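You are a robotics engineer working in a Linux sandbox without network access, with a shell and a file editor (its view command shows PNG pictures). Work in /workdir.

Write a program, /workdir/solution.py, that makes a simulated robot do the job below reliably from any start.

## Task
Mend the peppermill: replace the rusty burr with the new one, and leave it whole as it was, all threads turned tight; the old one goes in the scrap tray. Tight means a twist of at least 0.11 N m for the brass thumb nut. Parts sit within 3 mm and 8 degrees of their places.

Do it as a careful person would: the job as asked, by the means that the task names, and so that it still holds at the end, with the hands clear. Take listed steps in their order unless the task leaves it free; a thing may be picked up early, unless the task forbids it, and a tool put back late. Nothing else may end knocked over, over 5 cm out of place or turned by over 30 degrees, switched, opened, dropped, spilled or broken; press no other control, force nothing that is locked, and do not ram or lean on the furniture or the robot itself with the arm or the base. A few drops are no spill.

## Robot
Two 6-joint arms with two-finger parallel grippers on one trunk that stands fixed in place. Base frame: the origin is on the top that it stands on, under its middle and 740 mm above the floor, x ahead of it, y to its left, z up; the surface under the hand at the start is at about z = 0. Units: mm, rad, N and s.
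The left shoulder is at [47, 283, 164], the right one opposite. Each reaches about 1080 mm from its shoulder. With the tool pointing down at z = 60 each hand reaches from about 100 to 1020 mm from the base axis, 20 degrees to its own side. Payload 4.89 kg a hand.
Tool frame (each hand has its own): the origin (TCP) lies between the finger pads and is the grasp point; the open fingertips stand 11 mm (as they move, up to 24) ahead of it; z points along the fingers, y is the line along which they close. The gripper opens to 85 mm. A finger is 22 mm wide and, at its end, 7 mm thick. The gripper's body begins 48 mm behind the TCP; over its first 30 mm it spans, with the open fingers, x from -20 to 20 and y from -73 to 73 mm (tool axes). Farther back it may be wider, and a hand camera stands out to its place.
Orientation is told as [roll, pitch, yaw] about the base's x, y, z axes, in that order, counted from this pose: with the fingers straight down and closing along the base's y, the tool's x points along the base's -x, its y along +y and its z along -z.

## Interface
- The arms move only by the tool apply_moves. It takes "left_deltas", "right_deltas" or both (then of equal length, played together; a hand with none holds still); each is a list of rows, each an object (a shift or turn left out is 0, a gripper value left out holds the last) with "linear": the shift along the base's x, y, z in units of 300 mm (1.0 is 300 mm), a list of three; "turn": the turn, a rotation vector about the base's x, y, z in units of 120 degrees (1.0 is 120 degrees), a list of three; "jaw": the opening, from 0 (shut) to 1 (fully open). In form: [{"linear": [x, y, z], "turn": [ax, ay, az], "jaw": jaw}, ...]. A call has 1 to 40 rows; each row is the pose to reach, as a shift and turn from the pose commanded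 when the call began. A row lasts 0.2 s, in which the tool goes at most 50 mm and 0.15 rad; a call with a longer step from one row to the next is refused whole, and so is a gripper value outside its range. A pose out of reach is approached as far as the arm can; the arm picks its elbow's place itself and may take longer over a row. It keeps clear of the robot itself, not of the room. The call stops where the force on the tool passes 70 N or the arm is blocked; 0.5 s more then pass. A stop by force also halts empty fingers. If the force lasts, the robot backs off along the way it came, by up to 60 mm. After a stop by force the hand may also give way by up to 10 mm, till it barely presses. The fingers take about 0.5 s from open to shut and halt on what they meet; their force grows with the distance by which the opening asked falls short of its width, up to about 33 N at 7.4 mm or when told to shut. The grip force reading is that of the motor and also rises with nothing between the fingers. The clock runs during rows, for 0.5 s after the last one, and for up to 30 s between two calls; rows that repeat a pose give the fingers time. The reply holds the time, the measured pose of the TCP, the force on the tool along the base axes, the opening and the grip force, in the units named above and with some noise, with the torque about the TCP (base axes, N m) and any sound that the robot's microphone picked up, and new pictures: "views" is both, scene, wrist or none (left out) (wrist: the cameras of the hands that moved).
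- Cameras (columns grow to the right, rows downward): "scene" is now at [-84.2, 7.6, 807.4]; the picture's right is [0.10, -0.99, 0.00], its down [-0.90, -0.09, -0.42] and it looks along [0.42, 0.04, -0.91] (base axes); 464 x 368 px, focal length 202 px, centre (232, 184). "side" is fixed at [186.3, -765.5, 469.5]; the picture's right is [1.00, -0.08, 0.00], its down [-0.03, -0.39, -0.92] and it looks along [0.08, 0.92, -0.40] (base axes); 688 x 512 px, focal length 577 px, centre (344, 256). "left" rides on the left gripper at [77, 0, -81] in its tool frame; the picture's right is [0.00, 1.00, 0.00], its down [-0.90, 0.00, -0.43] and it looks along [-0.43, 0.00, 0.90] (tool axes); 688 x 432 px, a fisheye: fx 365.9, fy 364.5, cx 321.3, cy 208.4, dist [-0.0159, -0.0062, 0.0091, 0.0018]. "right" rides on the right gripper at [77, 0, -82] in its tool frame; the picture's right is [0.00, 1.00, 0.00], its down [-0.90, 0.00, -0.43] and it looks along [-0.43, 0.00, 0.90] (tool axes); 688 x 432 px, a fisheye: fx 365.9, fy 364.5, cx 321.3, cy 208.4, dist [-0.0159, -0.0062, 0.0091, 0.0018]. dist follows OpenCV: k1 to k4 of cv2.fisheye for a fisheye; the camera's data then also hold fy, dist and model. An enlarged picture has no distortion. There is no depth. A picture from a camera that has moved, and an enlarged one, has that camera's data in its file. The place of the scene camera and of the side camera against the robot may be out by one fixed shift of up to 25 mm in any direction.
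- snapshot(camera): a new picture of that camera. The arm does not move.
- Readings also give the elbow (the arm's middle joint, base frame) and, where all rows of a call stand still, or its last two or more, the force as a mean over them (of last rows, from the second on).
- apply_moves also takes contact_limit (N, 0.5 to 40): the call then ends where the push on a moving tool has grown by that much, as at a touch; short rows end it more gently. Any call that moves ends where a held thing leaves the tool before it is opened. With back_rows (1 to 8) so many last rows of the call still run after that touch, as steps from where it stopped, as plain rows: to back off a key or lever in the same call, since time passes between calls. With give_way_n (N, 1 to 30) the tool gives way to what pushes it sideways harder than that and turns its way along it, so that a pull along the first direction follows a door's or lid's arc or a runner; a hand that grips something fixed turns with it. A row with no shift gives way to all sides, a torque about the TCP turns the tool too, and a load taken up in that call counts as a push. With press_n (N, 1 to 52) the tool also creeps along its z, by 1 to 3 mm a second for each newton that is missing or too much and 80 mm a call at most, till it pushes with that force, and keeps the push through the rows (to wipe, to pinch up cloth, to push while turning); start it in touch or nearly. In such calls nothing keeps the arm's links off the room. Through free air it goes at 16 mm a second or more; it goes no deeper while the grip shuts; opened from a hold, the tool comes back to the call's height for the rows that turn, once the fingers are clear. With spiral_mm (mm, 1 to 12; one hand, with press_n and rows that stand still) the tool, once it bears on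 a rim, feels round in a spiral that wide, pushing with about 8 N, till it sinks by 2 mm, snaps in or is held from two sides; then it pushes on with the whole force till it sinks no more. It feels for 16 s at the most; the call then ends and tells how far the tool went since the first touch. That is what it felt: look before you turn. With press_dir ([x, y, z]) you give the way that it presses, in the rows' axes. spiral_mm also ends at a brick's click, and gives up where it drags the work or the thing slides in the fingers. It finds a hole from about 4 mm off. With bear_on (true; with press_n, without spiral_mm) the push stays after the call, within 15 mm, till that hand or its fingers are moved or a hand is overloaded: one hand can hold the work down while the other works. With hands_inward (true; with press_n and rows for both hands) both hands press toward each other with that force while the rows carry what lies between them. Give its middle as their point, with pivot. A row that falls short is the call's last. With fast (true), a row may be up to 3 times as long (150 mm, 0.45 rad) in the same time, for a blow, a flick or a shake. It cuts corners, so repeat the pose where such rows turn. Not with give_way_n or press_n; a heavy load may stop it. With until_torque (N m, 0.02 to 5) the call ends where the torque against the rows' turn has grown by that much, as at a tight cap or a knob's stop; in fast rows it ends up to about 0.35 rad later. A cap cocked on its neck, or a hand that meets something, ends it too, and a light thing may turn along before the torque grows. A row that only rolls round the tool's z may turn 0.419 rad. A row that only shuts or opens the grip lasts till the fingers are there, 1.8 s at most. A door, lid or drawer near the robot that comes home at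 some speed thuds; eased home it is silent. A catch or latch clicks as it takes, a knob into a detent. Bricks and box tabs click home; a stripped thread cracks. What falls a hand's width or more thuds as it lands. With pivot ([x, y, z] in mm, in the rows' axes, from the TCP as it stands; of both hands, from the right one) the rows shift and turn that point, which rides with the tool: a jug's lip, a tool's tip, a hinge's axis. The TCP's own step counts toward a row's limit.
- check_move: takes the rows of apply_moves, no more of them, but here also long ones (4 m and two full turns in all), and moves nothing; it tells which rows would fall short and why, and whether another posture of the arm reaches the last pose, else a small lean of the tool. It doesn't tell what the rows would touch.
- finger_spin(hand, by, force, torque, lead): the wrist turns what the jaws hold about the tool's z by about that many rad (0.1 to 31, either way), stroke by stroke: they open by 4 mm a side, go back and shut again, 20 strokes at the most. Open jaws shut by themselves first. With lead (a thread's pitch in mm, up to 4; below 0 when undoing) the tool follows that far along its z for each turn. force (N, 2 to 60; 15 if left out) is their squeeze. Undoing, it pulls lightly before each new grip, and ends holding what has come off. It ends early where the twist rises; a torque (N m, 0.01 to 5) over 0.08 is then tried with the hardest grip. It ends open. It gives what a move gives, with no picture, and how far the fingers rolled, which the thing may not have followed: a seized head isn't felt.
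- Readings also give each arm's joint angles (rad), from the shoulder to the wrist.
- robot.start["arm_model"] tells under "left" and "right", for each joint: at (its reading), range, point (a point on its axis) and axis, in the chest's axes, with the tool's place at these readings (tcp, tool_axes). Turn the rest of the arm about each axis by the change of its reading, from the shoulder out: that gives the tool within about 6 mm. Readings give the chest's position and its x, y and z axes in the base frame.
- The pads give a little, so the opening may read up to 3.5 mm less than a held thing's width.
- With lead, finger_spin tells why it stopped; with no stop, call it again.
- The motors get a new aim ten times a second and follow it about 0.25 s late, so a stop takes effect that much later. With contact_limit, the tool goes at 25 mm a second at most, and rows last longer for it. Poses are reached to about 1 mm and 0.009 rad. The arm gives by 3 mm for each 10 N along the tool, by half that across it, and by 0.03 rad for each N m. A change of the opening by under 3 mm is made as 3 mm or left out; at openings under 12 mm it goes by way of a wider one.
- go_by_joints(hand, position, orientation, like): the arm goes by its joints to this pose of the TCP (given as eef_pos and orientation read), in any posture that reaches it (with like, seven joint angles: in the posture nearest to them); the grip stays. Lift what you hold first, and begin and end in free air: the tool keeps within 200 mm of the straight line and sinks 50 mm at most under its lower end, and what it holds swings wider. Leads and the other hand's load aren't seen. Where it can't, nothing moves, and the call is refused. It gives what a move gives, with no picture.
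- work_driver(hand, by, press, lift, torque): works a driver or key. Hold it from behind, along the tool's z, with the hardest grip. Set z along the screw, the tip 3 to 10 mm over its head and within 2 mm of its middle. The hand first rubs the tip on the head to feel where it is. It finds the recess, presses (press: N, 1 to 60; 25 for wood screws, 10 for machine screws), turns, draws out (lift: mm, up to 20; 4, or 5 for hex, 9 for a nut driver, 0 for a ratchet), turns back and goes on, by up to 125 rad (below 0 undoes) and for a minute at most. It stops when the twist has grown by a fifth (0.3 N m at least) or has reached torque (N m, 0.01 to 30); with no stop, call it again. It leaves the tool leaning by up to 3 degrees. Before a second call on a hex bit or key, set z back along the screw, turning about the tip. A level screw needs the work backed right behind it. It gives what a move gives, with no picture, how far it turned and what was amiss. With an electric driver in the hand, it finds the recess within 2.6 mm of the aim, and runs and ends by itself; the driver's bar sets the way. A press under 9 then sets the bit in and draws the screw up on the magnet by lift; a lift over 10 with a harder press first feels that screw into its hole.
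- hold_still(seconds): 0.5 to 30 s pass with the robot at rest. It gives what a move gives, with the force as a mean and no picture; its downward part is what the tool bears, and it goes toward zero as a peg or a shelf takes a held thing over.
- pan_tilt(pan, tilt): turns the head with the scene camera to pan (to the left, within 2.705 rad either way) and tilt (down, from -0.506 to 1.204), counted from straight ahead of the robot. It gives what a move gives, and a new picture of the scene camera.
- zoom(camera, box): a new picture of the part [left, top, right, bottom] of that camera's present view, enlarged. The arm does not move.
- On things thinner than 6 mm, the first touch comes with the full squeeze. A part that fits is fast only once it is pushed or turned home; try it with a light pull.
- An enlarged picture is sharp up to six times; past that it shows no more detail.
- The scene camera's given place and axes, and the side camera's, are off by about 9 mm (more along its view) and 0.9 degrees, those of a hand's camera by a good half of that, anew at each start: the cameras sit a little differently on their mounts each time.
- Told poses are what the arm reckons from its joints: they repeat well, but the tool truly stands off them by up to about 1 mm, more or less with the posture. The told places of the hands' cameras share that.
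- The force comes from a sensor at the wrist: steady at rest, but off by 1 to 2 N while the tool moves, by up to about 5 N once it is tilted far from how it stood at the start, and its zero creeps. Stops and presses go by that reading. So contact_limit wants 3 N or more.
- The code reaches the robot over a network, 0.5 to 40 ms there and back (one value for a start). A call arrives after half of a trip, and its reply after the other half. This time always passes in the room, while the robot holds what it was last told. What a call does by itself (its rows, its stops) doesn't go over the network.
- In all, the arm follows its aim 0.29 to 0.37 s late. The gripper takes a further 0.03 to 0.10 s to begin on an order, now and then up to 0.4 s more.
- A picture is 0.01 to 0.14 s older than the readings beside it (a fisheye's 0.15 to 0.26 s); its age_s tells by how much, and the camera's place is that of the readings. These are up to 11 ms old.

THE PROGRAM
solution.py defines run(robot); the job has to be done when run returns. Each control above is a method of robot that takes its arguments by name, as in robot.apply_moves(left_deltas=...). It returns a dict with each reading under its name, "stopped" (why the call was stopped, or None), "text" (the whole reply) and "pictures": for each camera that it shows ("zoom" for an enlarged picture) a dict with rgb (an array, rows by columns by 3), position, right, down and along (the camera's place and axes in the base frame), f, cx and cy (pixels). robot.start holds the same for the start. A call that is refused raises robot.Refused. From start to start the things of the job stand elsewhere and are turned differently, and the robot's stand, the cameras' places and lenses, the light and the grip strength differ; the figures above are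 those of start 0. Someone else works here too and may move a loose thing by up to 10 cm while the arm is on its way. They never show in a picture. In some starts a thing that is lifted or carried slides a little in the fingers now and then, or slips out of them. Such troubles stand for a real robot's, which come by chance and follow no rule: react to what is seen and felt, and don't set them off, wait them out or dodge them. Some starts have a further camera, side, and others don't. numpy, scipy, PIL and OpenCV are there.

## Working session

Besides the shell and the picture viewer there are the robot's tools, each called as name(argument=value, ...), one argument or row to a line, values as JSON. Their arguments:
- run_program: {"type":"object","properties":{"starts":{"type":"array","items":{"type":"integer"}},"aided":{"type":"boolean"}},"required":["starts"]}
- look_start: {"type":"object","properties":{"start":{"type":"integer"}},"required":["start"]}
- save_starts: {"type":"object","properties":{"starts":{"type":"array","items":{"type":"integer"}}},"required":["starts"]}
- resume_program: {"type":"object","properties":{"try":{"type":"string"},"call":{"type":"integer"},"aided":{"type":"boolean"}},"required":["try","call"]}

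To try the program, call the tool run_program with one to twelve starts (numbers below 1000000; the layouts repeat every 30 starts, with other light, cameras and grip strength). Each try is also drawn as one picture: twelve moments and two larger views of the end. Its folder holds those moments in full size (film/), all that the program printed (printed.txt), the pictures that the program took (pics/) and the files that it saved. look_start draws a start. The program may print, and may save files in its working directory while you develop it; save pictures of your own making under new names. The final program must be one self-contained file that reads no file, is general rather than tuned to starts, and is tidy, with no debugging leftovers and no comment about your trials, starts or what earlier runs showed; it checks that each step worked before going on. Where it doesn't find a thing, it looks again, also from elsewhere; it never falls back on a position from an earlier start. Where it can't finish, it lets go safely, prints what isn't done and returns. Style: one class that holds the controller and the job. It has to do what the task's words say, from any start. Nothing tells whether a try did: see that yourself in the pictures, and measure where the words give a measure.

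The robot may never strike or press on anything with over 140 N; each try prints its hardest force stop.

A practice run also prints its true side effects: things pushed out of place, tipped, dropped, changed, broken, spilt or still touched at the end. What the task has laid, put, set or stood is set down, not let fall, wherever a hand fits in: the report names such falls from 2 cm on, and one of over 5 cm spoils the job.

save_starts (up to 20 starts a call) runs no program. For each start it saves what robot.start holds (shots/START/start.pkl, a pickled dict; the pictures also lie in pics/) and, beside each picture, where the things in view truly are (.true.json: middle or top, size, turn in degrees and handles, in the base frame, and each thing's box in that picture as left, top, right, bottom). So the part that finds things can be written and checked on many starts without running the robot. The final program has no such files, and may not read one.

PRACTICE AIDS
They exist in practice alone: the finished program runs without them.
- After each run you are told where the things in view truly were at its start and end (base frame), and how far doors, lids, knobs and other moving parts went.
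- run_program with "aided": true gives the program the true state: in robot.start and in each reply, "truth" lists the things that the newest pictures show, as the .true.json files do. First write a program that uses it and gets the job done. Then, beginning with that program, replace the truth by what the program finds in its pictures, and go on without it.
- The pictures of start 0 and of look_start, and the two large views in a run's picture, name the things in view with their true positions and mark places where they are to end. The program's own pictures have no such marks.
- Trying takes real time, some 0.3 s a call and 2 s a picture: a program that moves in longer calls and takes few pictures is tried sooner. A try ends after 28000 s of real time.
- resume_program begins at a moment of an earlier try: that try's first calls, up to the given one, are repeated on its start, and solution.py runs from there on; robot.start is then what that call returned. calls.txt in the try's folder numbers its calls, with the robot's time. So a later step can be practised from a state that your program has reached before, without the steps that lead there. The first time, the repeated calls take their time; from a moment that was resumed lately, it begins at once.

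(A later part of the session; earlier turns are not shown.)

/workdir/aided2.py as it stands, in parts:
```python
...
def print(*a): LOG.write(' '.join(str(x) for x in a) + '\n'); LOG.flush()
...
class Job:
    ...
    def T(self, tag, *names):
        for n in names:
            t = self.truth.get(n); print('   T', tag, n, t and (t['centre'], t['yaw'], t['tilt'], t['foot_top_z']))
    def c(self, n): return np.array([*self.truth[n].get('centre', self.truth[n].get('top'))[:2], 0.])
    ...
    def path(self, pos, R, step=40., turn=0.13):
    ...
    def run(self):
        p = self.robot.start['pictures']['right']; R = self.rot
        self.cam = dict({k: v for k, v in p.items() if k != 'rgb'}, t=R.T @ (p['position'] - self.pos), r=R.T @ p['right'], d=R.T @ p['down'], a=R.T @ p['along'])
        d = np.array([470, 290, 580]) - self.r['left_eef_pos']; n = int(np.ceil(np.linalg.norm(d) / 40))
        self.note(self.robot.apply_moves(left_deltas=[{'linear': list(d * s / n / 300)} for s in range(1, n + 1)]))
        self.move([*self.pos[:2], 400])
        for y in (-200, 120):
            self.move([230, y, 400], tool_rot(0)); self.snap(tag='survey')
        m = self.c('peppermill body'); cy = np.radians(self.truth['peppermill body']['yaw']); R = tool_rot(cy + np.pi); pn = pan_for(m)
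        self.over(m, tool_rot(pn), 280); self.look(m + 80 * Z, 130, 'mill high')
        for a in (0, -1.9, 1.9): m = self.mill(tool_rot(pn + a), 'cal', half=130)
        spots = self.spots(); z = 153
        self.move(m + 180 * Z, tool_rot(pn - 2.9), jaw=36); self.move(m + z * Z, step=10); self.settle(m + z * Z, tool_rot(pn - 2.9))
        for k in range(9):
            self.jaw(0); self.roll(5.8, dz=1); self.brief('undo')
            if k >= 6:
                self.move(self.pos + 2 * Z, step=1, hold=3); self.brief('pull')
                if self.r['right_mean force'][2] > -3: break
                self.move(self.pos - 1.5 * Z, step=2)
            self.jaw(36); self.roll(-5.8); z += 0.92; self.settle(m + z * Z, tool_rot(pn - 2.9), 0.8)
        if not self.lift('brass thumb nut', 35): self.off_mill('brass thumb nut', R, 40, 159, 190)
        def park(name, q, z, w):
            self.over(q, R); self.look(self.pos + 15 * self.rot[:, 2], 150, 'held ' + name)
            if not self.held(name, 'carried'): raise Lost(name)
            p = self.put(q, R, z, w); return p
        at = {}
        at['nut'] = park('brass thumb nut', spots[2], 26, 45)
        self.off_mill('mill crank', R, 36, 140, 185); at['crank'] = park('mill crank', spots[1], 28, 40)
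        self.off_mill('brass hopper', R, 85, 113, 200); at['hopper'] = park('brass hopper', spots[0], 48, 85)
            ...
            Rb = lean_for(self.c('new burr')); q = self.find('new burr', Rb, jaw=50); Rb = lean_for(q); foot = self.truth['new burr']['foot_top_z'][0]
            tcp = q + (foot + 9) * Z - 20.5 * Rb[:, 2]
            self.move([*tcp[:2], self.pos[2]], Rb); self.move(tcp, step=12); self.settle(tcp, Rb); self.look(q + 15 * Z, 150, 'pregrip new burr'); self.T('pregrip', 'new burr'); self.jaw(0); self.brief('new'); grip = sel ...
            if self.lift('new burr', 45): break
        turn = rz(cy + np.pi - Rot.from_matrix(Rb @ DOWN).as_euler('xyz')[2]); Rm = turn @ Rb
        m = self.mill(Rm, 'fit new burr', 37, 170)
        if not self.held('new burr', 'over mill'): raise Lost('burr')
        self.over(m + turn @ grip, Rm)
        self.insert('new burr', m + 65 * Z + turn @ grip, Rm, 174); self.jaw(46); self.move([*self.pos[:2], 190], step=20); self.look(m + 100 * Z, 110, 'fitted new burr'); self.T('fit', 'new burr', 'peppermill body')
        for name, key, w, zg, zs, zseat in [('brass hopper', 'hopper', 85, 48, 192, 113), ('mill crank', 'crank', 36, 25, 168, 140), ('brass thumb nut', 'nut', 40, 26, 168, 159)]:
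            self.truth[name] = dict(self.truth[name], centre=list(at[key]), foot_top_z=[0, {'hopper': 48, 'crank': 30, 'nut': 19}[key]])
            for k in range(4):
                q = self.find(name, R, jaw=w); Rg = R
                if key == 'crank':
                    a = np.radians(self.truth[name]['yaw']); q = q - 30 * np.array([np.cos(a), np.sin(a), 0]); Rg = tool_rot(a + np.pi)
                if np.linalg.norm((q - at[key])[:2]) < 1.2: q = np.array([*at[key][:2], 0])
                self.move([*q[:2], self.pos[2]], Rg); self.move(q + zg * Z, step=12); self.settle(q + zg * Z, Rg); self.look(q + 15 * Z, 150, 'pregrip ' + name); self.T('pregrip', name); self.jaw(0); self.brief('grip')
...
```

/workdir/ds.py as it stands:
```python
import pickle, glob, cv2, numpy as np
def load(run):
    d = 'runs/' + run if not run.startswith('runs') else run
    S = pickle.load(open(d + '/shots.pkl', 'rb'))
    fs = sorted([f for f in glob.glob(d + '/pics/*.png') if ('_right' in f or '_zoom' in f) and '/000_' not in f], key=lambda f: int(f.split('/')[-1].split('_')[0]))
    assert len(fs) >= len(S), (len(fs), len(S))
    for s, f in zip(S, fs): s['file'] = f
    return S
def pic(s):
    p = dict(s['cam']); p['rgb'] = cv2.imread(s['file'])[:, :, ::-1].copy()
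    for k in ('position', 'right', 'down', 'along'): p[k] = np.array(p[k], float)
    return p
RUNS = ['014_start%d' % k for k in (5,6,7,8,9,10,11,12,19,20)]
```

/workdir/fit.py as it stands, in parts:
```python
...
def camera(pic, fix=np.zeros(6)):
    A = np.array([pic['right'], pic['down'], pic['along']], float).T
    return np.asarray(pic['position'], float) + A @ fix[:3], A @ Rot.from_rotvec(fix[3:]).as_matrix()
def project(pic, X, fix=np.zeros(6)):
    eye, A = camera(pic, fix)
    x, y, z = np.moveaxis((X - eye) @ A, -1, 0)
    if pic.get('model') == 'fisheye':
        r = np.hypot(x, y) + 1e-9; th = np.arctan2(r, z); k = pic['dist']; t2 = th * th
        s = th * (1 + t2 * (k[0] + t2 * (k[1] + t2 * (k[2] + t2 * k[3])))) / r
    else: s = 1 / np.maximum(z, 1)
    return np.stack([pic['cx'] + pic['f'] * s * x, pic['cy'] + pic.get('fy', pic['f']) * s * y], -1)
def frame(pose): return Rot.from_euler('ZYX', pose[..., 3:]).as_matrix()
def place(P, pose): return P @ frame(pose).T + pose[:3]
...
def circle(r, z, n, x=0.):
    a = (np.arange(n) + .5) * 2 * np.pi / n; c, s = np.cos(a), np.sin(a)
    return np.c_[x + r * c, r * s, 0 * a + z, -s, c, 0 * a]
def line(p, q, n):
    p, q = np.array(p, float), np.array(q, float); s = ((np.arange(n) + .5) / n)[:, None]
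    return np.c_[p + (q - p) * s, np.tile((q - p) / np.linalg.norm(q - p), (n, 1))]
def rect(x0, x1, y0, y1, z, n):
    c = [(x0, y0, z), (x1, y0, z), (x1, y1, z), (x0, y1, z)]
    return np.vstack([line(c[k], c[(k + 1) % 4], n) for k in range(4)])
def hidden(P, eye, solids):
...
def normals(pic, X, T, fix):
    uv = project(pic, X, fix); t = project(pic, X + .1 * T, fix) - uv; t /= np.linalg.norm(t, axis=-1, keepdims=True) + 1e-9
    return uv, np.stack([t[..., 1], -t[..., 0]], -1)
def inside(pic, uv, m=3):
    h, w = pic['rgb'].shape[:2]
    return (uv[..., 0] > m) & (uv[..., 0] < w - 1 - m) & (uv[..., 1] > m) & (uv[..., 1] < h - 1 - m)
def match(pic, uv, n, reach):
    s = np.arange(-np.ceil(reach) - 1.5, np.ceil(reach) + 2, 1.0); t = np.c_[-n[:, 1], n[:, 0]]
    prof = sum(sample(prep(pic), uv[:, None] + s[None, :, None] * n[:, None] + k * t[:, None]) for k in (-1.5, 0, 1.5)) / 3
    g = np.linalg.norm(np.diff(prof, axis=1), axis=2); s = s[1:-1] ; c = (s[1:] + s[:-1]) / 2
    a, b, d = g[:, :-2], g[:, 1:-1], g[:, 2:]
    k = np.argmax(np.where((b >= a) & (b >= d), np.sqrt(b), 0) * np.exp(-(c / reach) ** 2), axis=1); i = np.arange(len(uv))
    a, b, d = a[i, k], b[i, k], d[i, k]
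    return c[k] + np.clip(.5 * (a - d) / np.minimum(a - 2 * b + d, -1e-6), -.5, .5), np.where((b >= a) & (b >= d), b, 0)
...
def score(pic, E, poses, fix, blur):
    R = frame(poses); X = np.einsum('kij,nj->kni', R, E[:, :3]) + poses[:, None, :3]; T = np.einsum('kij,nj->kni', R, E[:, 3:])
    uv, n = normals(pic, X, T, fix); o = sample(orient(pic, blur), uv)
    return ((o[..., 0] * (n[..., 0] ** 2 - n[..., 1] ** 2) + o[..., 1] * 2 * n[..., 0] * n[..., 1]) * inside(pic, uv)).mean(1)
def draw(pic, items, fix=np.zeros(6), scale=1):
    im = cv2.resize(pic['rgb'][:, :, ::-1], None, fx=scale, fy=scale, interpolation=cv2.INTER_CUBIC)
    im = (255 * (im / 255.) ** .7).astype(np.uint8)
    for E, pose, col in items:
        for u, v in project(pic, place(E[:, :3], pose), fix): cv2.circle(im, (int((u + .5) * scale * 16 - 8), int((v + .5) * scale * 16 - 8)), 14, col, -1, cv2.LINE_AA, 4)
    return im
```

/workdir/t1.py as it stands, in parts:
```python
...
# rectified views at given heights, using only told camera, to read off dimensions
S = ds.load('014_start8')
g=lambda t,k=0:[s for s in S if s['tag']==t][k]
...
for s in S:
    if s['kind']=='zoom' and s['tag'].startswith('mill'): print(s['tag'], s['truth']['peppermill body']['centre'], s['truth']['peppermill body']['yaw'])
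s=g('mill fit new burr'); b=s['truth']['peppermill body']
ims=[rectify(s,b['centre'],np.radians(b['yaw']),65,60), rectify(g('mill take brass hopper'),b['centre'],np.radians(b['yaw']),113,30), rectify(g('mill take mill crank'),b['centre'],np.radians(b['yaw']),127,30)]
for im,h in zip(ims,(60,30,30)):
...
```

View /workdir/v/a.png

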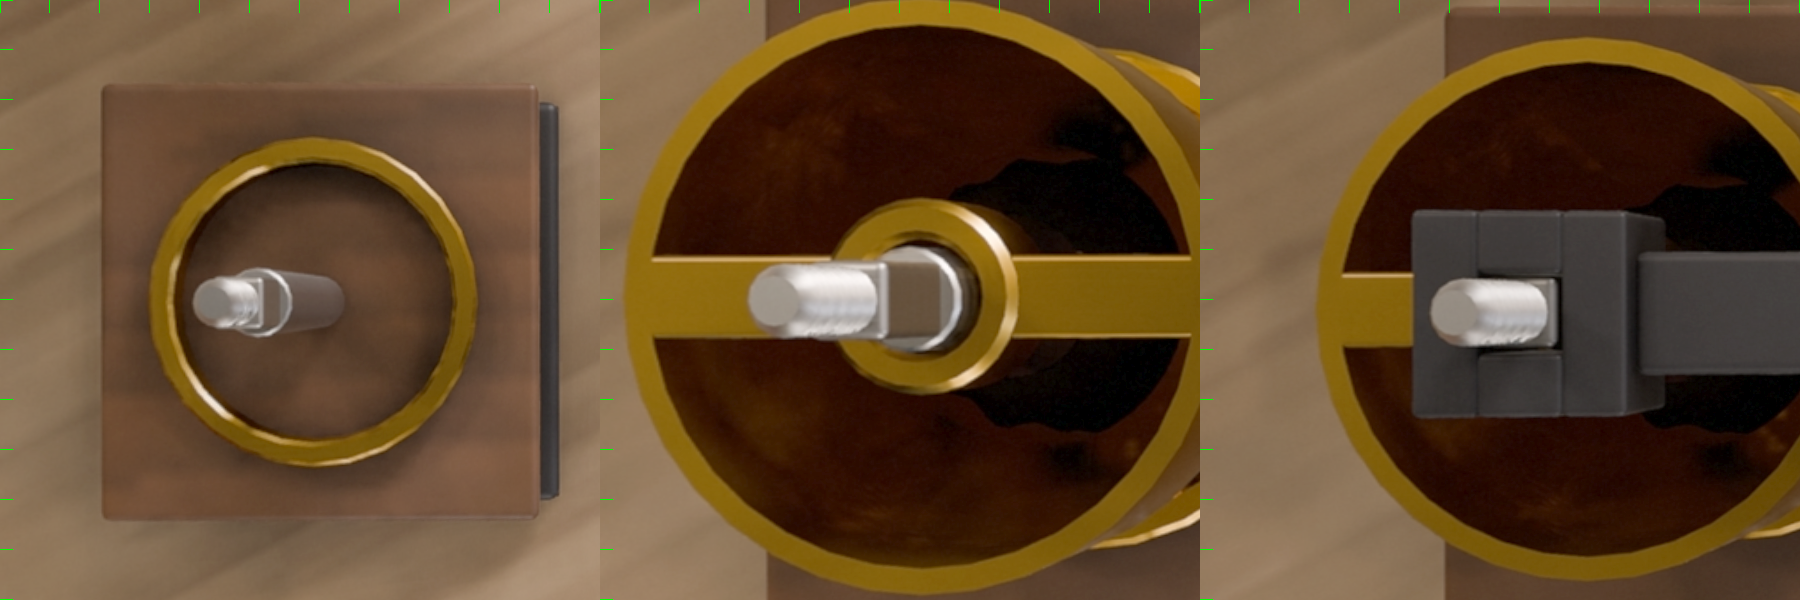

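```bash
cd /workdir; cat > model.py <<'E'
import numpy as np
from fit import *
D = dict(plate=43., plate_z=65., plate_lo=60., base=50., base_z=8., ring_i=27., ring_o=31., ring_z=70.,
  rim_o=29., rim_i=26.5, rim_z=48., hop_r=26., bridge=4., bridge_z=48., hub_i=5.75, hub_o=9.5, hub_z=48.5,
  nut_top=7.5, nut_z=19., nut_r=12.2, nut_sh=13., nut_lo=12.2,
  arm=6., arm_z=9., arm_lo=5., ch=10., ch_z=12., ch_hole=4., knob=11., knob_x=60., knob_z=26., knob_lo=14.,
  burr_i=5.75, burr_o=9.5, burr_z=27., burr_r=15.5, stud=2., stud_z=137., shaft=5., shaft_z=115.)
def part(name, d=D):
    g = lambda *k: [d[x] for x in k]
    if name == 'body':
        p, b = g('plate', 'base')
        E = {'plate': rect(-p, p, -p, p, d['plate_z'], 20), 'base_top': rect(-b, b, -b, b, d['base_z'], 14), 'base': rect(-b, b, -b, b, 0, 14),
             'ring_i': circle(d['ring_i'], d['ring_z'], 48), 'ring_o': circle(d['ring_o'], d['ring_z'], 48), 'stud': circle(d['stud'], d['stud_z'], 10)}
        S = [('box', 0, 8, -50, 50, 50), ('box', 8, 60, -38, 38, 38), ('box', 60, 65, -43, 43, 43), ('round', 65, 136, 5, 4, 0)]
    if name == 'hopper':
        w, z = g('bridge', 'bridge_z')
        E = {'rim_o': circle(d['rim_o'], d['rim_z'], 64), 'rim_i': circle(d['rim_i'], d['rim_z'], 64), 'hop_r': circle(d['hop_r'], 0, 48),
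             'bridge': np.vstack([line((s * 11, y, z), (s * 25, y, z), 8) for s in (-1, 1) for y in (-w, w)]),
             'hub_i': circle(d['hub_i'], d['hub_z'], 16), 'hub_o': circle(d['hub_o'], d['hub_z'], 24)}
        S = [('round', 0, 47.5, 26, 29, 0)]
    if name == 'nut':
        E = {'nut_top': circle(d['nut_top'], d['nut_z'], 40), 'nut_r': circle(d['nut_r'], d['nut_sh'], 48), 'nut_lo': circle(d['nut_lo'], 0, 48)}
        S = [('round', 0, 13, 12, 12, 0), ('round', 13, 19, 12, 7.5, 0)]
    if name == 'crank':
        h, w = g('ch', 'arm'); o = d['ch_hole']
        E = {'ch_top': rect(-h, h, -h, h, d['ch_z'], 10), 'ch_lo': rect(-h, h, -h, h, 0, 6), 'hole': rect(-o, o, -o, o, d['ch_z'], 4),
             'arm': np.vstack([line((12, y, d['arm_z']), (56, y, d['arm_z']), 20) for y in (-w, w)]),
             'knob': circle(d['knob'], d['knob_z'], 36, d['knob_x'])}
        S = [('box', 0, 12, -10, 10, 10), ('box', 5, 9, 10, 64, 6), ('round', 10, 26, 10.5, 10.5, 60)]
    if name == 'burr':
        E = {'burr_i': circle(d['burr_i'], d['burr_z'], 32), 'burr_o': circle(d['burr_o'], d['burr_z'], 40), 'burr_r': circle(d['burr_r'], 0, 48)}
        S = [('round', 0, 12, 15, 15, 0), ('round', 12, 27, 15, 9.5, 0)]
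    return E, S
def visible(pic, items, fix):
    """items: (name, pose); returns a mask per item"""
    eye = camera(pic, fix)[0]; out = []
    for name, pose in items:
        E = np.vstack(list(part(name)[0].values())); X = place(E[:, :3], pose); h = np.zeros(len(X), bool)
        for n2, p2 in items:
            R = frame(p2); h |= hidden((X - p2[:3]) @ R, (eye - p2[:3]) @ R, part(n2)[1])
        out.append(~h & inside(pic, project(pic, X, fix)))
    return out
def edges(name, d=D): return np.vstack(list(part(name, d)[0].values()))
def labels(name): return np.concatenate([[k] * len(v) for k, v in part(name)[0].items()])
E
cat > t2.py <<'E'
import ds, sys, pickle, time
from model import *
SEAT = dict(body=0, hopper=65, crank=115, nut=127)
def stack(m, names=SEAT): return [(n, m + [0, 0, SEAT[n], 0, 0, 0]) for n in names]
def search(pic, items, fix, spans, steps, blur):
    vis = visible(pic, items, fix); m = items[0][1]
    E = np.vstack([edges(n)[v] + [0, 0, p[2] - m[2], 0, 0, 0] for (n, p), v in zip(items, vis)])[::2]
    G = np.stack(np.meshgrid(*[np.arange(-a, a + 1e-6, s) if a else [0] for a, s in zip(spans, steps)]), -1).reshape(-1, 6) + m
    s = score(pic, E, G, fix, blur); return G[s.argmax()], s.max()
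def gn(fun, x, sig, x0, reaches, log=None):
    """fun(x) -> list of (pic, X, T, fix)"""
    for reach in reaches:
        obs = []
        for pic, X, T, fix in fun(x, True):
            uv, n = normals(pic, X, T, fix); off, g = match(pic, uv, n, reach); obs.append((uv + n * off[:, None], n, np.minimum(g / .06, 1) ** 2))
        def res(x): return np.concatenate([((project(pic, X, fix) - o[0]) * o[1]).sum(1) for (pic, X, T, fix), o in zip(fun(x, False), obs)])
        w0 = np.concatenate([o[2] for o in obs]); r = res(x)
        J = np.stack([(res(x + 1e-3 * sig * e) - r) / 1e-3 for e in np.eye(len(x))], 1); dx = np.zeros(len(x))
        for it in range(4):
            e = r + J @ dx; w = w0 / (1 + (e / max(reach / 4, .7)) ** 2) ** 2
            H = J.T @ (J * w[:, None]) + np.eye(len(x)); dx = -np.linalg.solve(H, J.T @ (w * r) + (x - x0) / sig)
        x = x + dx * sig
    return x, r + J @ dx, w0, J, w
if __name__ == '__main__':
  out = {}; ims = []
  for run in ds.RUNS:
    S = ds.load(run); cal = [s for s in S if s['tag'] in ('mill cal', 'mill high')]; pics = [ds.pic(s) for s in cal]
    b = cal[0]['truth']['peppermill body']; m = np.array([*b['centre'][:2], 0, np.radians(b['yaw']), 0, 0]); t0 = time.time()
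    ms = [search(p, stack(m), np.zeros(6), [9, 9, 6, 0, 0, 0], [1, 1, 2, 1, 1, 1], 3) for p in pics]
    # linear start for the camera's shift
    A = np.vstack([np.c_[camera(p)[1], -np.eye(3)[:, :2]] for p in pics]); y = np.concatenate([-k[0][:3] for k in ms]); sol = np.linalg.lstsq(A, y, rcond=None)[0]
    x0 = np.r_[np.zeros(6), m[:2], m[3], np.zeros(6)]; x = x0.copy(); x[:3] = sol[:3]; x[6:8] = sol[3:]
    vis = {}
    def items(x):
        m = np.array([x[6], x[7], 0, x[8], 0, 0]); it = stack(m)
        it[1][1][[0, 1, 3]] += x[9:12]; it[2][1][[0, 1, 3]] += x[12:15]; return it
    def fun(x, fresh):
        o = []
        for k, p in enumerate(pics):
            it = items(x)
            if fresh: vis[k] = visible(p, it, x[:6])
            o.append((p, np.vstack([place(edges(n)[v][:, :3], q) for (n, q), v in zip(it, vis[k])]), np.vstack([edges(n)[v][:, 3:] @ frame(q).T for (n, q), v in zip(it, vis[k])]), x[:6]))
        return o
    sig = np.r_[5, 5, 5, .01, .01, .01, 10, 10, .1, .3, .3, .02, .3, .3, .02]
    x, r, w0, J, w = gn(fun, x, sig, x0, [10, 8, 6, 4, 3])
    print(run, [round(k[1], 2) for k in ms], 'fix', x[:3].round(1), np.degrees(x[3:6]).round(2), 'mill', (x[6:8] - m[:2]).round(2), np.degrees(x[8] - m[3]).round(2), x[9:].round(2), 'inl', (w0 * (abs(r) < 1.5)).mean().round(2), round(time.time() - t0, 1))
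    out[run] = x
    if run in ('014_start8', '014_start20'):
        for k in (0, 1, 2): ims.append(draw(pics[k], [(edges(n)[v], q, (0, 255, 0)) for (n, q), v in zip(items(x), vis[k])], x[:6])[:660, :660])
  pickle.dump(out, open('v/cal0.pkl', 'wb')); cv2.imwrite('v/a.png', np.vstack([np.hstack(ims[:3]), np.hstack(ims[3:])]))
E
python3 t2.py
```

```text
014_start5 [np.float64(0.56), np.float64(0.51), np.float64(0.49), np.float64(0.5)] fix [-0.4  0.7  6.3] [-0.11 -0.07  0.06] mill [ 1.02 -0.6 ] 0.5 [ 0.22 -0.07  0.01 -0.42 -0.14  0.  ] inl 0.64 1.7
014_start6 [np.float64(0.51), np.float64(0.48), np.float64(0.47), np.float64(0.5)] fix [-6.7  0.8 -4.9] [-0.33  0.56  0.36] mill [-0.18  0.15] -0.67 [ 0.16  0.07  0.02 -0.05 -0.09 -0.  ] inl 0.63 1.7
014_start7 [np.float64(0.53), np.float64(0.48), np.float64(0.44), np.float64(0.44)] fix [-4.5 -0.8 -2.1] [0.15 0.26 0.28] mill [0.15 0.23] 0.4 [-0.21  0.03 -0.    0.24 -0.03 -0.01] inl 0.67 1.5
014_start8 [np.float64(0.54), np.float64(0.46), np.float64(0.46), np.float64(0.47)] fix [-1.3  2.8  5.2] [-0.02  0.18 -0.24] mill [-0.83  0.07] 0.56 [ 0.17  0.06  0.01  0.21 -0.05  0.  ] inl 0.64 1.5
014_start9 [np.float64(0.53), np.float64(0.5), np.float64(0.48), np.float64(0.48)] fix [-1.2 -2.  -2.9] [-0.56  0.21  0.19] mill [ 0.35 -0.31] 1.0 [ 0.09 -0.09  0.   -0.55  0.05  0.  ] inl 0.66 1.5
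014_start10 [np.float64(0.54), np.float64(0.51), np.float64(0.47), np.float64(0.48)] fix [-0.1  1.8 -2.2] [-0.49 -0.01  0.57] mill [-0.17 -0.15] -0.48 [ 0.18  0.   -0.    0.53  0.29  0.  ] inl 0.7 1.5
014_start11 [np.float64(0.51), np.float64(0.42), np.float64(0.38), np.float64(0.39)] fix [ -0.8   1.4 -12.4] [ 0.42 -0.07 -0.06] mill [0.44 0.3 ] -0.32 [ 0.02 -0.01  0.02  0.15 -0.31  0.  ] inl 0.67 1.5
014_start12 [np.float64(0.5), np.float64(0.42), np.float64(0.44), np.float64(0.47)] fix [ 0.   5.  -8.3] [-0.66  0.32  0.02] mill [ 0.55 -0.63] 0.6 [ 0.08  0.05 -0.01 -0.18  0.09  0.  ] inl 0.67 1.5
014_start19 [np.float64(0.52), np.float64(0.48), np.float64(0.47), np.float64(0.47)] fix [ 4.5 -0.6 -3.3] [0.27 0.24 0.07] mill [-0.45  0.07] 0.67 [ 0.04  0.03  0.01  0.07  0.05 -0.  ] inl 0.63 1.5
014_start20 [np.float64(0.53), np.float64(0.47), np.float64(0.46), np.float64(0.48)] fix [-1.   2.  -5.7] [0.31 0.12 0.05] mill [0.18 0.48] 0.09 [ 0.01  0.24 -0.   -0.14  0.3  -0.01] inl 0.65 1.5
```

View /workdir/v/a.png

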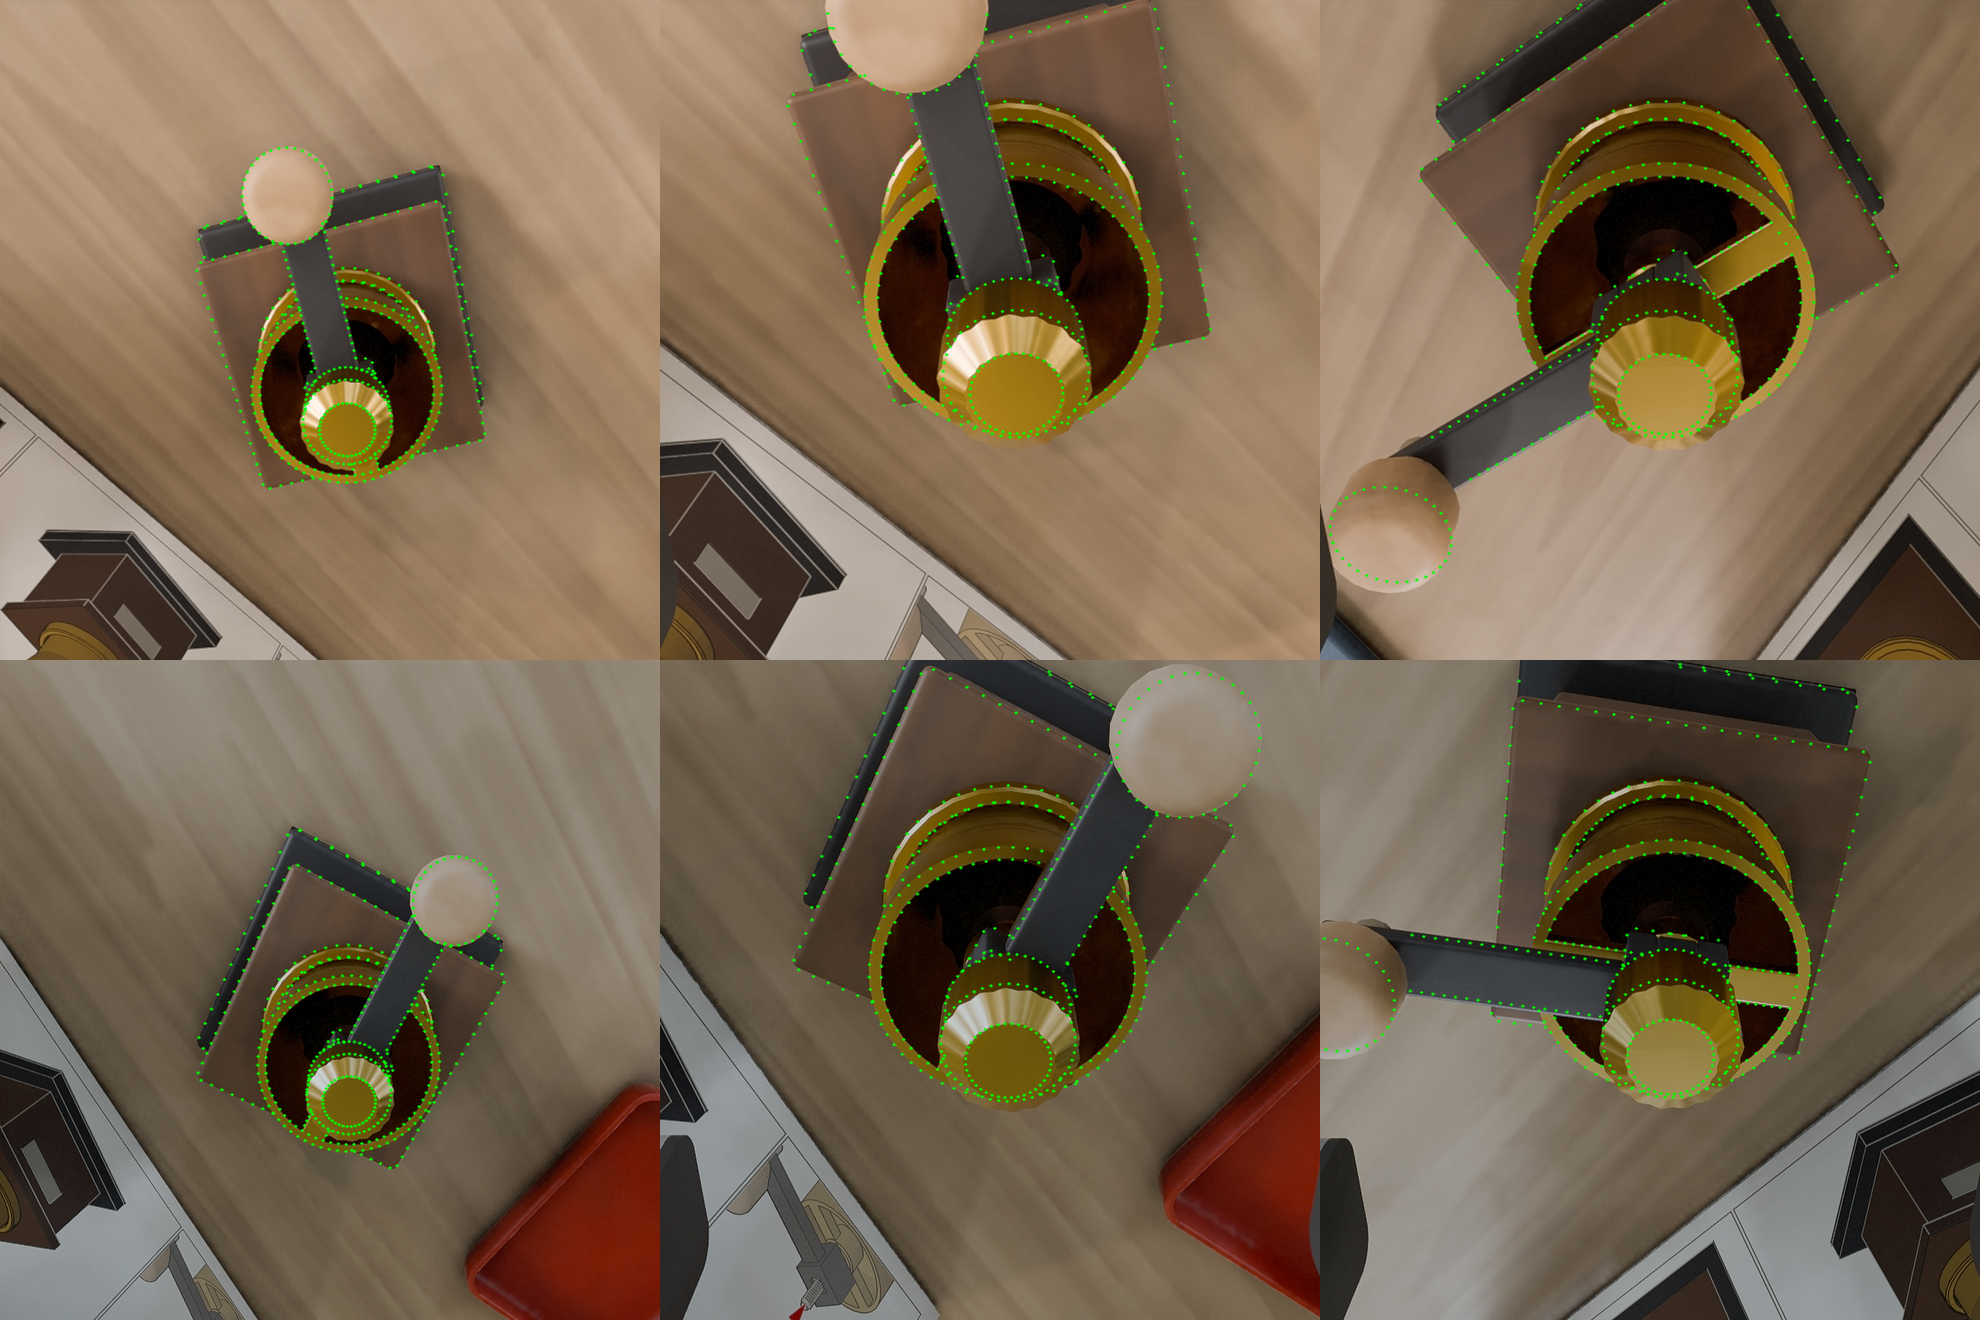

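```bash
cd /workdir; cat > model.py <<'E'
import numpy as np, os, pickle
from fit import *
D = dict(plate=42.8, plate_z=64.5, plate_lo=60.5, plate_l=42.8, base=49.7, base_z=7.5, base_l=49.7, ring_i=27., ring_o=31., ring_z=70., ring_l=31., ring_lz=65.,
  rim_o=29., rim_i=26.5, rim_z=48., hop_r=26., bridge=4., bridge_z=48., hub_i=5.75, hub_o=9.5, hub_z=48.5,
  nut_top=7.5, nut_z=19., nut_r=12.2, nut_sh=14.5, nut_lo=12.2,
  arm=6., arm_z=10.5, arm_lo=6., arm_l=6., ch=9.9, ch_z=11.8, ch_l=9.9, ch_hole=4., knob=10.5, knob_x=60., knob_z=28., knob_lo=14., knob_l=10.5,
  burr_i=5.75, burr_o=9.5, burr_z=27., burr_r=15.5, stud=2., stud_z=137., shaft=5., shaft_z=115.)
if os.path.exists('dims.pkl'): D.update(pickle.load(open('dims.pkl', 'rb')))
NEAR, FAR, ALL = 1, -1, 0
def part(name, d=D):
    g = lambda *k: [d[x] for x in k]
    sq = lambda h, z, n: rect(-h, h, -h, h, z, n)
    pair = lambda x0, x1, w, z, n: np.vstack([line((x0, -w, z), (x1, -w, z), n), line((x1, w, z), (x0, w, z), n)])
    if name == 'body':
        E = {'plate': (sq(*g('plate', 'plate_z'), 20), FAR), 'plate_l': (sq(*g('plate_l', 'plate_lo'), 20), NEAR), 'base': (sq(*g('base', 'base_z'), 14), FAR), 'base_l': (sq(d['base_l'], .5, 14), NEAR),
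             'ring_i': (circle(d['ring_i'], d['ring_z'], 48), ALL), 'ring_o': (circle(d['ring_o'], d['ring_z'], 48), FAR), 'ring_l': (circle(d['ring_l'], d['ring_lz'], 48), NEAR), 'stud': (circle(d['stud'], d['stud_z'], 16), FAR)}
        S = [('box', 0, 8, -50, 50, 50), ('box', 8, 60, -38, 38, 38), ('box', 61, 65, -42.5, 42.5, 42.5), ('round', 65, 136, 5, 3, 0)]
    if name == 'hopper':
        w, z = g('bridge', 'bridge_z')
        E = {'rim_o': (circle(d['rim_o'], d['rim_z'], 64), ALL), 'rim_i': (circle(d['rim_i'], d['rim_z'], 64), ALL), 'hop_r': (circle(d['hop_r'], 0, 48), NEAR),
             'bridge': (np.vstack([pair(11, 25, w, z, 8), pair(-25, -11, w, z, 8)]), ALL),
             'hub_i': (circle(d['hub_i'], d['hub_z'], 16), ALL), 'hub_o': (circle(d['hub_o'], d['hub_z'], 24), FAR)}
        S = [('round', 0, 47.5, 25, 29, 0)]
    if name == 'nut':
        E = {'nut_top': (circle(d['nut_top'], d['nut_z'], 40), ALL), 'nut_r': (circle(d['nut_r'], d['nut_sh'], 48), ALL), 'nut_lo': (circle(d['nut_lo'], 0, 48), NEAR)}
        S = [('round', 0, 14, 11.8, 11.8, 0), ('round', 14, 18.5, 11.8, 7.5, 0)]
    if name == 'crank':
        E = {'ch': (sq(*g('ch', 'ch_z'), 10), FAR), 'ch_l': (sq(d['ch_l'], .2, 10), NEAR), 'hole': (sq(*g('ch_hole', 'ch_z'), 4), ALL),
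             'arm': (pair(12, 56, *g('arm', 'arm_z'), 20), FAR), 'arm_l': (pair(12, 56, *g('arm_l', 'arm_lo'), 20), NEAR),
             'knob': (circle(d['knob'], d['knob_z'], 36, d['knob_x']), FAR), 'knob_l': (circle(d['knob_l'], d['knob_lo'], 36, d['knob_x']), NEAR)}
        S = [('box', 0, 11.8, -10, 10, 10), ('box', 6.5, 10, 10, 64, 6), ('round', 14, 28, 10.2, 10.2, 60)]
    if name == 'burr':
        E = {'burr_i': (circle(d['burr_i'], d['burr_z'], 32), ALL), 'burr_o': (circle(d['burr_o'], d['burr_z'], 40), ALL), 'burr_r': (circle(d['burr_r'], 0, 48), NEAR)}
        S = [('round', 0, 12, 15, 15, 0), ('round', 12, 26.5, 15, 9.5, 0)]
    return {k: np.c_[e, np.full(len(e), f)] for k, (e, f) in E.items()}, S
def edges(name, d=D): return np.vstack(list(part(name, d)[0].values()))
def labels(name): return np.concatenate([[k] * len(v) for k, v in part(name)[0].items()])
def visible(pic, items, fix, extra=()):
    eye = camera(pic, fix)[0]; out = []
    for name, pose in items:
        E = edges(name); X = place(E[:, :3], pose); d = (eye - pose[:3]) @ frame(pose) - E[:, :3]
        h = (d[:, 0] * E[:, 4] - d[:, 1] * E[:, 3]) * E[:, 6] < 0
        for n2, p2 in list(items) + list(extra):
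            R = frame(p2); h |= hidden((X - p2[:3]) @ R, (eye - p2[:3]) @ R, part(n2)[1])
        out.append(~h & inside(pic, project(pic, X, fix)))
    return out
def search(pic, items, fix, spans, steps, blur):
    vis = visible(pic, items, fix); m = items[0][1]
    E = np.vstack([edges(n)[v][:, :6] + [0, 0, p[2] - m[2], 0, 0, 0] for (n, p), v in zip(items, vis)])[::2]
    G = np.stack(np.meshgrid(*[np.arange(-a, a + 1e-6, s) if a else [0] for a, s in zip(spans, steps)]), -1).reshape(-1, 6) + m
    s = score(pic, E, G, fix, blur); return G[s.argmax()], s.max()
E
cat > t3.py <<'E'
import ds, sys, pickle, time
from model import *
import model
cal0 = pickle.load(open('v/cal0.pkl', 'rb'))
SEAT = dict(body=0, burr=65, hopper=65, crank=115, nut=127)
NAMES = {'new burr': 'burr', 'brass hopper': 'hopper', 'mill crank': 'crank', 'brass thumb nut': 'nut'}
def truth_pose(t, n):
    a = np.radians(t['yaw']); c = np.array(t['centre'][:2]) - (30 * np.array([np.cos(a), np.sin(a)]) if n == 'crank' else 0)
    return np.array([*c, t['foot_top_z'][0], a, 0, 0])
runs = []
for run in ds.RUNS:
    S = ds.load(run); fix = cal0[run][:6].copy(); groups = []
    def mill(shots, names, zs):
        pics = [ds.pic(s) for s in shots]; m = truth_pose(shots[0]['truth']['peppermill body'], 'body')
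        st = lambda m: [(n, m + [0, 0, SEAT[n], 0, 0, 0]) for n in names]
        m = search(pics[-1], st(m), fix, [2, 2, 0, .02, 0, 0], [.5, .5, 1, .01, 1, 1], 1.5)[0]
        # shared pose + play of each part
        groups.append(dict(pics=pics, names=names, x=np.r_[m, np.zeros(6 * (len(names) - 1))], mill=True, tag=shots[0]['tag'],
            sig=np.r_[[3, 3, zs, .05, 1e-4, 1e-4], np.concatenate([[.4, .4, 1e-3, .03, 1e-4, 1e-4] for n in names[1:]] or [[]])]))
    mill([s for s in S if s['tag'] in ('mill cal', 'mill high')], ['body', 'hopper', 'crank', 'nut'], .3)
    for tag, names in (('mill take brass hopper', ['body', 'hopper']), ('mill take rusty burr', ['body', 'burr']), ('fitted new burr', ['body', 'burr']), ('mill fit new burr', ['body'])):
        sh = [s for s in S if s['tag'] == tag][:1]
        if sh: mill(sh, names, .3)
    for full, n in NAMES.items():
        k = [i for i, s in enumerate(S) if s['tag'] == 'pregrip ' + full]
        if not k: continue
        sh = [s for s in S[k[0] - 2:k[0] + 1] if s['truth'][full] == S[k[0]]['truth'][full] and s['kind'] == 'zoom']; t = sh[-1]['truth'][full]
        if t['tilt'] > 1 or len(sh) < 3: continue
        pics = [ds.pic(s) for s in sh]; m = search(pics[1], [(n, truth_pose(t, n))], fix, [3, 3, 0, .02 * (n == 'crank'), 0, 0], [.3, .3, 1, .01, 1, 1], 1.5)[0]
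        groups.append(dict(pics=pics, names=[n], x=m, mill=False, tag=n, sig=np.array([3, 3, .4, .05, 1e-4, 1e-4]), truth=truth_pose(t, n)))
    for g in groups: g['x0'] = g['x'].copy()
    runs.append(dict(run=run, fix=fix, groups=groups))
def items(g, x):
    return [(n, x[:6] + ([0, 0, SEAT[n], 0, 0, 0] if g['mill'] else 0) * np.ones(6) + (x[6 * k:6 * k + 6] if k else 0)) for k, n in enumerate(g['names'])]
FIXED = 'rim_z nut_z burr_z stud_z shaft shaft_z'.split(); keys = [k for k in D if k not in FIXED]; D0 = dict(D)
fs = np.r_[5, 5, 7, .01, .01, .01]
for reach in [8, 6, 5, 4, 4, 3, 3]:
    ED = {n: edges(n) for n in SEAT}; dE = {n: [(edges(n, dict(D, **{k: D[k] + .01})) - ED[n])[:, :3] for k in keys] for n in SEAT}
    sys_ = []; stats = {}
    for R in runs:
        nl = 6 + sum(len(g['x']) for g in R['groups']); Js, rs, ws, ls = [], [], [], []; o = 6
        for g in R['groups']:
            for pic in g['pics']:
                it = items(g, g['x']); vis = visible(pic, it, R['fix'])
                pts = lambda it: np.vstack([place(ED[n][v, :3], q) for (n, q), v in zip(it, vis)])
                X = pts(it); T = np.vstack([ED[n][v, 3:6] @ frame(q).T for (n, q), v in zip(it, vis)])
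                uv, nn = normals(pic, X, T, R['fix']); off, gg = match(pic, uv, nn, reach)
                d = lambda X, fix=R['fix']: ((project(pic, X, fix) - uv) * nn).sum(1)
                J = np.zeros((len(X), nl + len(keys)), np.float32)
                for k in range(6): J[:, k] = d(X, R['fix'] + 1e-3 * fs * np.eye(6)[k]) / 1e-3
                for k in range(len(g['x'])):
                    if g['sig'][k] > 2e-3: J[:, o + k] = d(pts(items(g, g['x'] + 1e-3 * g['sig'] * np.eye(len(g['x']))[k]))) / 1e-3
                for k in range(len(keys)):
                    dd = np.vstack([dE[n][k][v] @ frame(q).T for (n, q), v in zip(it, vis)])
                    if dd.any(): J[:, nl + k] = d(X + dd) / .01
                Js.append(J); rs.append(-off); ws.append(np.minimum(gg / .06, 1) ** 2); ls.append(np.concatenate([labels(n)[v] for (n, q), v in zip(it, vis)]))
            o += len(g['x'])
        J, r, w0, l = np.vstack(Js).astype(float), np.concatenate(rs), np.concatenate(ws), np.concatenate(ls)
        w = w0 / (1 + (r / max(reach / 3, .8)) ** 2) ** 2 * .3
        H = J.T @ (J * w[:, None]); b = J.T @ (w * r); H[:nl, :nl] += np.eye(nl); b[:nl] += np.r_[R['fix'] / fs, np.concatenate([(g['x'] - g['x0']) / g['sig'] for g in R['groups']])]
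        sys_.append((H, b, nl))
        for k in set(l): stats.setdefault(k, []).append(np.c_[r, w0][l == k])
    HH = np.eye(len(keys)); bb = np.zeros(len(keys))
    for H, b, nl in sys_:
        K = np.linalg.solve(H[:nl, :nl], np.c_[H[:nl, nl:], b[:nl]]); HH += H[nl:, nl:] - H[nl:, :nl] @ K[:, :-1]; bb += b[nl:] - H[nl:, :nl] @ K[:, -1]
    dd = -np.linalg.solve(HH, bb)
    for k, v in zip(keys, dd): D[k] += v
    for R, (H, b, nl) in zip(runs, sys_):
        dx = -np.linalg.solve(H[:nl, :nl], b[:nl] + H[:nl, nl:] @ dd); R['fix'] = R['fix'] + dx[:6] * fs; o = 6
        for g in R['groups']: g['x'] = g['x'] + dx[o:o + len(g['x'])] * g['sig']; o += len(g['x'])
    print(reach, 'max step', abs(dd).max().round(2), flush=True)
print({k: round(v, 2) for k, v in D.items()})
for k, v in sorted(stats.items()):
    v = np.vstack(v); print(k, len(v), 'w %.2f inl %.2f mad %.2f' % (v[:, 1].mean(), (v[:, 1] * (abs(v[:, 0]) < 1)).mean(), np.median(abs(v[v[:, 1] > .3, 0]))), end=' | ')
print()
for R in runs:
    print(R['run'], R['fix'][:3].round(1), np.degrees(R['fix'][3:]).round(2), [tuple((g['x'][:3] - (R['groups'][0]['x'][:3] * [1, 1, 0] if g['mill'] else g['truth'][:3])).round(1).tolist()) for g in R['groups']])
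pickle.dump({k: float(v) for k, v in D.items()}, open('v/dims_new.pkl', 'wb')); pickle.dump({R['run']: R['fix'] for R in runs}, open('v/cal1.pkl', 'wb'))
R = runs[3]; ims = []
for g in R['groups']:
    if g['tag'] in ('mill take rusty burr', 'mill take brass hopper'): continue
    pic = g['pics'][-1 if g['tag'] != 'crank' else 1]; it = items(g, g['x']); ims.append(cv2.resize(draw(pic, [(edges(n)[v], q, (0, 255, 0)) for (n, q), v in zip(it, visible(pic, it, R['fix']))], R['fix'])[60:580, 80:600], (500, 500)))
while len(ims) < 8: ims.append(0 * ims[0])
cv2.imwrite('v/a.png', np.vstack([np.hstack(ims[:4]), np.hstack(ims[4:8])]))
E
time python3 t3.py
```

```text
8 max step 2.82
6 max step 0.78
5 max step 0.37
4 max step 0.29
4 max step 0.35
3 max step 0.2
3 max step 0.13
{'plate': np.float64(43.09), 'plate_z': np.float64(62.43), 'plate_lo': np.float64(64.04), 'plate_l': np.float64(43.1), 'base': np.float64(49.9), 'base_z': np.float64(7.42), 'base_l': np.float64(49.86), 'ring_i': np.float64(26.45), 'ring_o': np.float64(31.01), 'ring_z': np.float64(70.45), 'ring_l': np.float64(30.62), 'ring_lz': np.float64(66.07), 'rim_o': np.float64(28.73), 'rim_i': np.float64(26.16), 'rim_z': 48.0, 'hop_r': np.float64(25.37), 'bridge': np.float64(4.03), 'bridge_z': np.float64(47.51), 'hub_i': np.float64(5.57), 'hub_o': np.float64(9.51), 'hub_z': np.float64(47.91), 'nut_top': np.float64(7.87), 'nut_z': 19.0, 'nut_r': np.float64(12.42), 'nut_sh': np.float64(15.08), 'nut_lo': np.float64(12.21), 'arm': np.float64(5.93), 'arm_z': np.float64(9.78), 'arm_lo': np.float64(6.69), 'arm_l': np.float64(6.06), 'ch': np.float64(9.82), 'ch_z': np.float64(11.95), 'ch_l': np.float64(9.52), 'ch_hole': np.float64(3.73), 'knob': np.float64(10.79), 'knob_x': np.float64(59.69), 'knob_z': np.float64(27.48), 'knob_lo':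 np.float64(15.94), 'knob_l': np.float64(10.81), 'burr_i': np.float64(5.26), 'burr_o': np.float64(8.96), 'burr_z': 27.0, 'burr_r': np.float64(15.17), 'stud': np.float64(2.6), 'stud_z': 137.0, 'shaft': 5.0, 'shaft_z': 115.0}
arm 1417 w 0.98 inl 0.70 mad 0.58 | arm_l 802 w 0.98 inl 0.73 mad 0.52 | base 566 w 0.99 inl 0.84 mad 0.38 | base_l 449 w 1.00 inl 0.70 mad 0.55 | bridge 1761 w 0.99 inl 0.85 mad 0.38 | burr_i 1404 w 0.93 inl 0.65 mad 0.63 | burr_o 1852 w 0.95 inl 0.70 mad 0.57 | burr_r 994 w 0.82 inl 0.38 mad 1.17 | ch 890 w 0.97 inl 0.74 mad 0.43 | ch_l 471 w 0.99 inl 0.76 mad 0.52 | hole 432 w 0.96 inl 0.70 mad 0.58 | hop_r 1344 w 0.97 inl 0.47 mad 1.03 | hub_i 568 w 0.97 inl 0.57 mad 0.84 | hub_o 455 w 0.93 inl 0.58 mad 0.72 | knob 1185 w 0.89 inl 0.62 mad 0.62 | knob_l 826 w 0.94 inl 0.62 mad 0.73 | nut_lo 1449 w 0.98 inl 0.61 mad 0.78 | nut_r 3216 w 0.97 inl 0.50 mad 0.96 | nut_top 2680 w 0.91 inl 0.48 mad 0.95 | plate 2818 w 0.94 inl 0.81 mad 0.27 | plate_l 1238 w 0.96 inl 0.72 mad 0.46 | rim_i 4433 w 0.94 inl 0.78 mad 0.37 | rim_o 4558 w 0.96 inl 0.76 mad 0.47 | ring_i 2262 w 0.98 inl 0.74 mad 0.47 | ring_l 1199 w 0.99 inl 0.59 mad 0.78 | ring_o 1319 w 0.99 inl 0.87 mad 0.35 | stud 318 w 0.93 inl 0.34 mad 1.30 | 
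014_start5 [-1.2  1.   8.3] [ 0.02  0.18 -0.36] [(0.0, 0.0, 0.0), (-1.3, 1.6, 0.2), (-0.6, 2.3, 0.1), (-1.2, 0.9, -0.1), (-0.4, 0.2, 0.0), (1.3, -0.3, 0.3), (0.3, -0.4, -0.1), (0.7, 0.2, -0.2), (1.3, -0.5, -0.3)]
014_start6 [-8.   1.2 -2.6] [-0.2   1.01 -0.76] [(0.0, 0.0, -0.1), (1.0, 0.2, -0.4), (0.7, -1.2, 0.2), (-0.5, 0.5, 0.3), (0.5, 1.4, -0.0), (0.8, 1.0, -0.1), (-0.7, -0.7, -0.5), (0.1, -0.0, 0.3), (-0.3, -0.6, 0.3)]
014_start7 [-5.3 -0.4 -0.4] [ 0.22  0.52 -0.18] [(0.0, 0.0, 0.4), (1.6, -0.2, -0.3), (-0.0, -0.3, -0.0), (-0.5, 0.0, 0.1), (-0.0, -0.2, 0.1), (1.3, 0.9, -0.2), (-0.4, 0.4, -0.5), (-0.4, 0.9, 0.2), (-0.4, 1.1, 0.2)]
014_start8 [0.1 3.2 7.4] [ 0.18 -0.26  0.37] [(0.0, 0.0, 0.1), (1.8, 0.3, 0.0), (1.4, 1.1, -0.1), (0.9, 0.8, -0.1), (1.1, 0.6, 0.2), (-0.3, 0.2, 0.8), (-0.3, -0.4, -0.4), (-0.2, 0.1, -0.4), (-0.6, -0.1, -0.0)]
014_start9 [ 0.2 -1.2 -0.7] [-0.29 -0.24  0.99] [(0.0, 0.0, 0.1), (0.8, 1.4, 0.1), (-0.9, 1.8, 0.0), (0.1, 2.1, -0.0), (0.6, 0.3, -0.4)]
014_start10 [-0.3  2.1 -0.4] [-0.38  0.08  0.16] [(0.0, 0.0, 0.2), (-0.9, -1.9, 0.2), (0.2, -0.8, -0.1), (-0.9, 0.3, 0.0), (-0.3, 0.8, 0.0), (0.9, 0.5, -0.6), (0.4, 0.3, -0.2), (-0.4, -0.3, 0.0), (0.3, -0.1, -0.2)]
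014_start11 [ -1.4   2.2 -10.4] [ 0.64  0.1  -0.39] [(0.0, 0.0, 0.1), (-0.1, -1.5, 0.1), (1.0, 0.3, -0.1), (-0.1, 0.8, -0.1), (0.3, 0.6, 0.1), (0.1, 0.2, 0.2), (0.3, -0.2, -0.7), (0.4, -0.2, 0.1), (0.2, 0.1, 0.1)]
014_start12 [ 0.5  5.9 -6.2] [-0.38  0.17  0.25] [(0.0, 0.0, 0.1), (1.4, 2.5, -0.0), (0.1, 1.5, 0.1), (0.6, 0.6, -0.0), (0.7, 0.8, 0.3), (-0.3, 0.6, -0.1), (0.3, 0.1, -0.9), (0.9, 0.4, 0.2), (0.2, -0.0, -0.3)]
014_start19 [ 6.2  0.4 -1.6] [ 0.52 -0.3   1.07] [(0.0, 0.0, 0.2), (1.8, 0.6, 0.1), (-2.2, -1.5, 0.2), (-0.1, 0.2, 0.3), (0.0, 3.7, 0.0), (0.6, 0.1, 0.2), (0.1, 0.5, -0.7), (-0.0, 0.8, -0.4), (0.3, -0.4, -0.3)]
014_start20 [-0.7  2.4 -4. ] [0.46 0.03 0.3 ] [(0.0, 0.0, 0.2), (0.9, 1.3, -0.2), (-0.1, 0.8, -0.1), (2.4, -4.3, 0.1), (2.6, -3.4, 0.0), (0.7, 0.2, -0.0), (0.4, 1.1, -0.6), (0.6, 1.4, -0.0), (0.2, 0.1, 0.5)]
real	0m19.476s
user	0m25.066s
sys	0m1.728s
```

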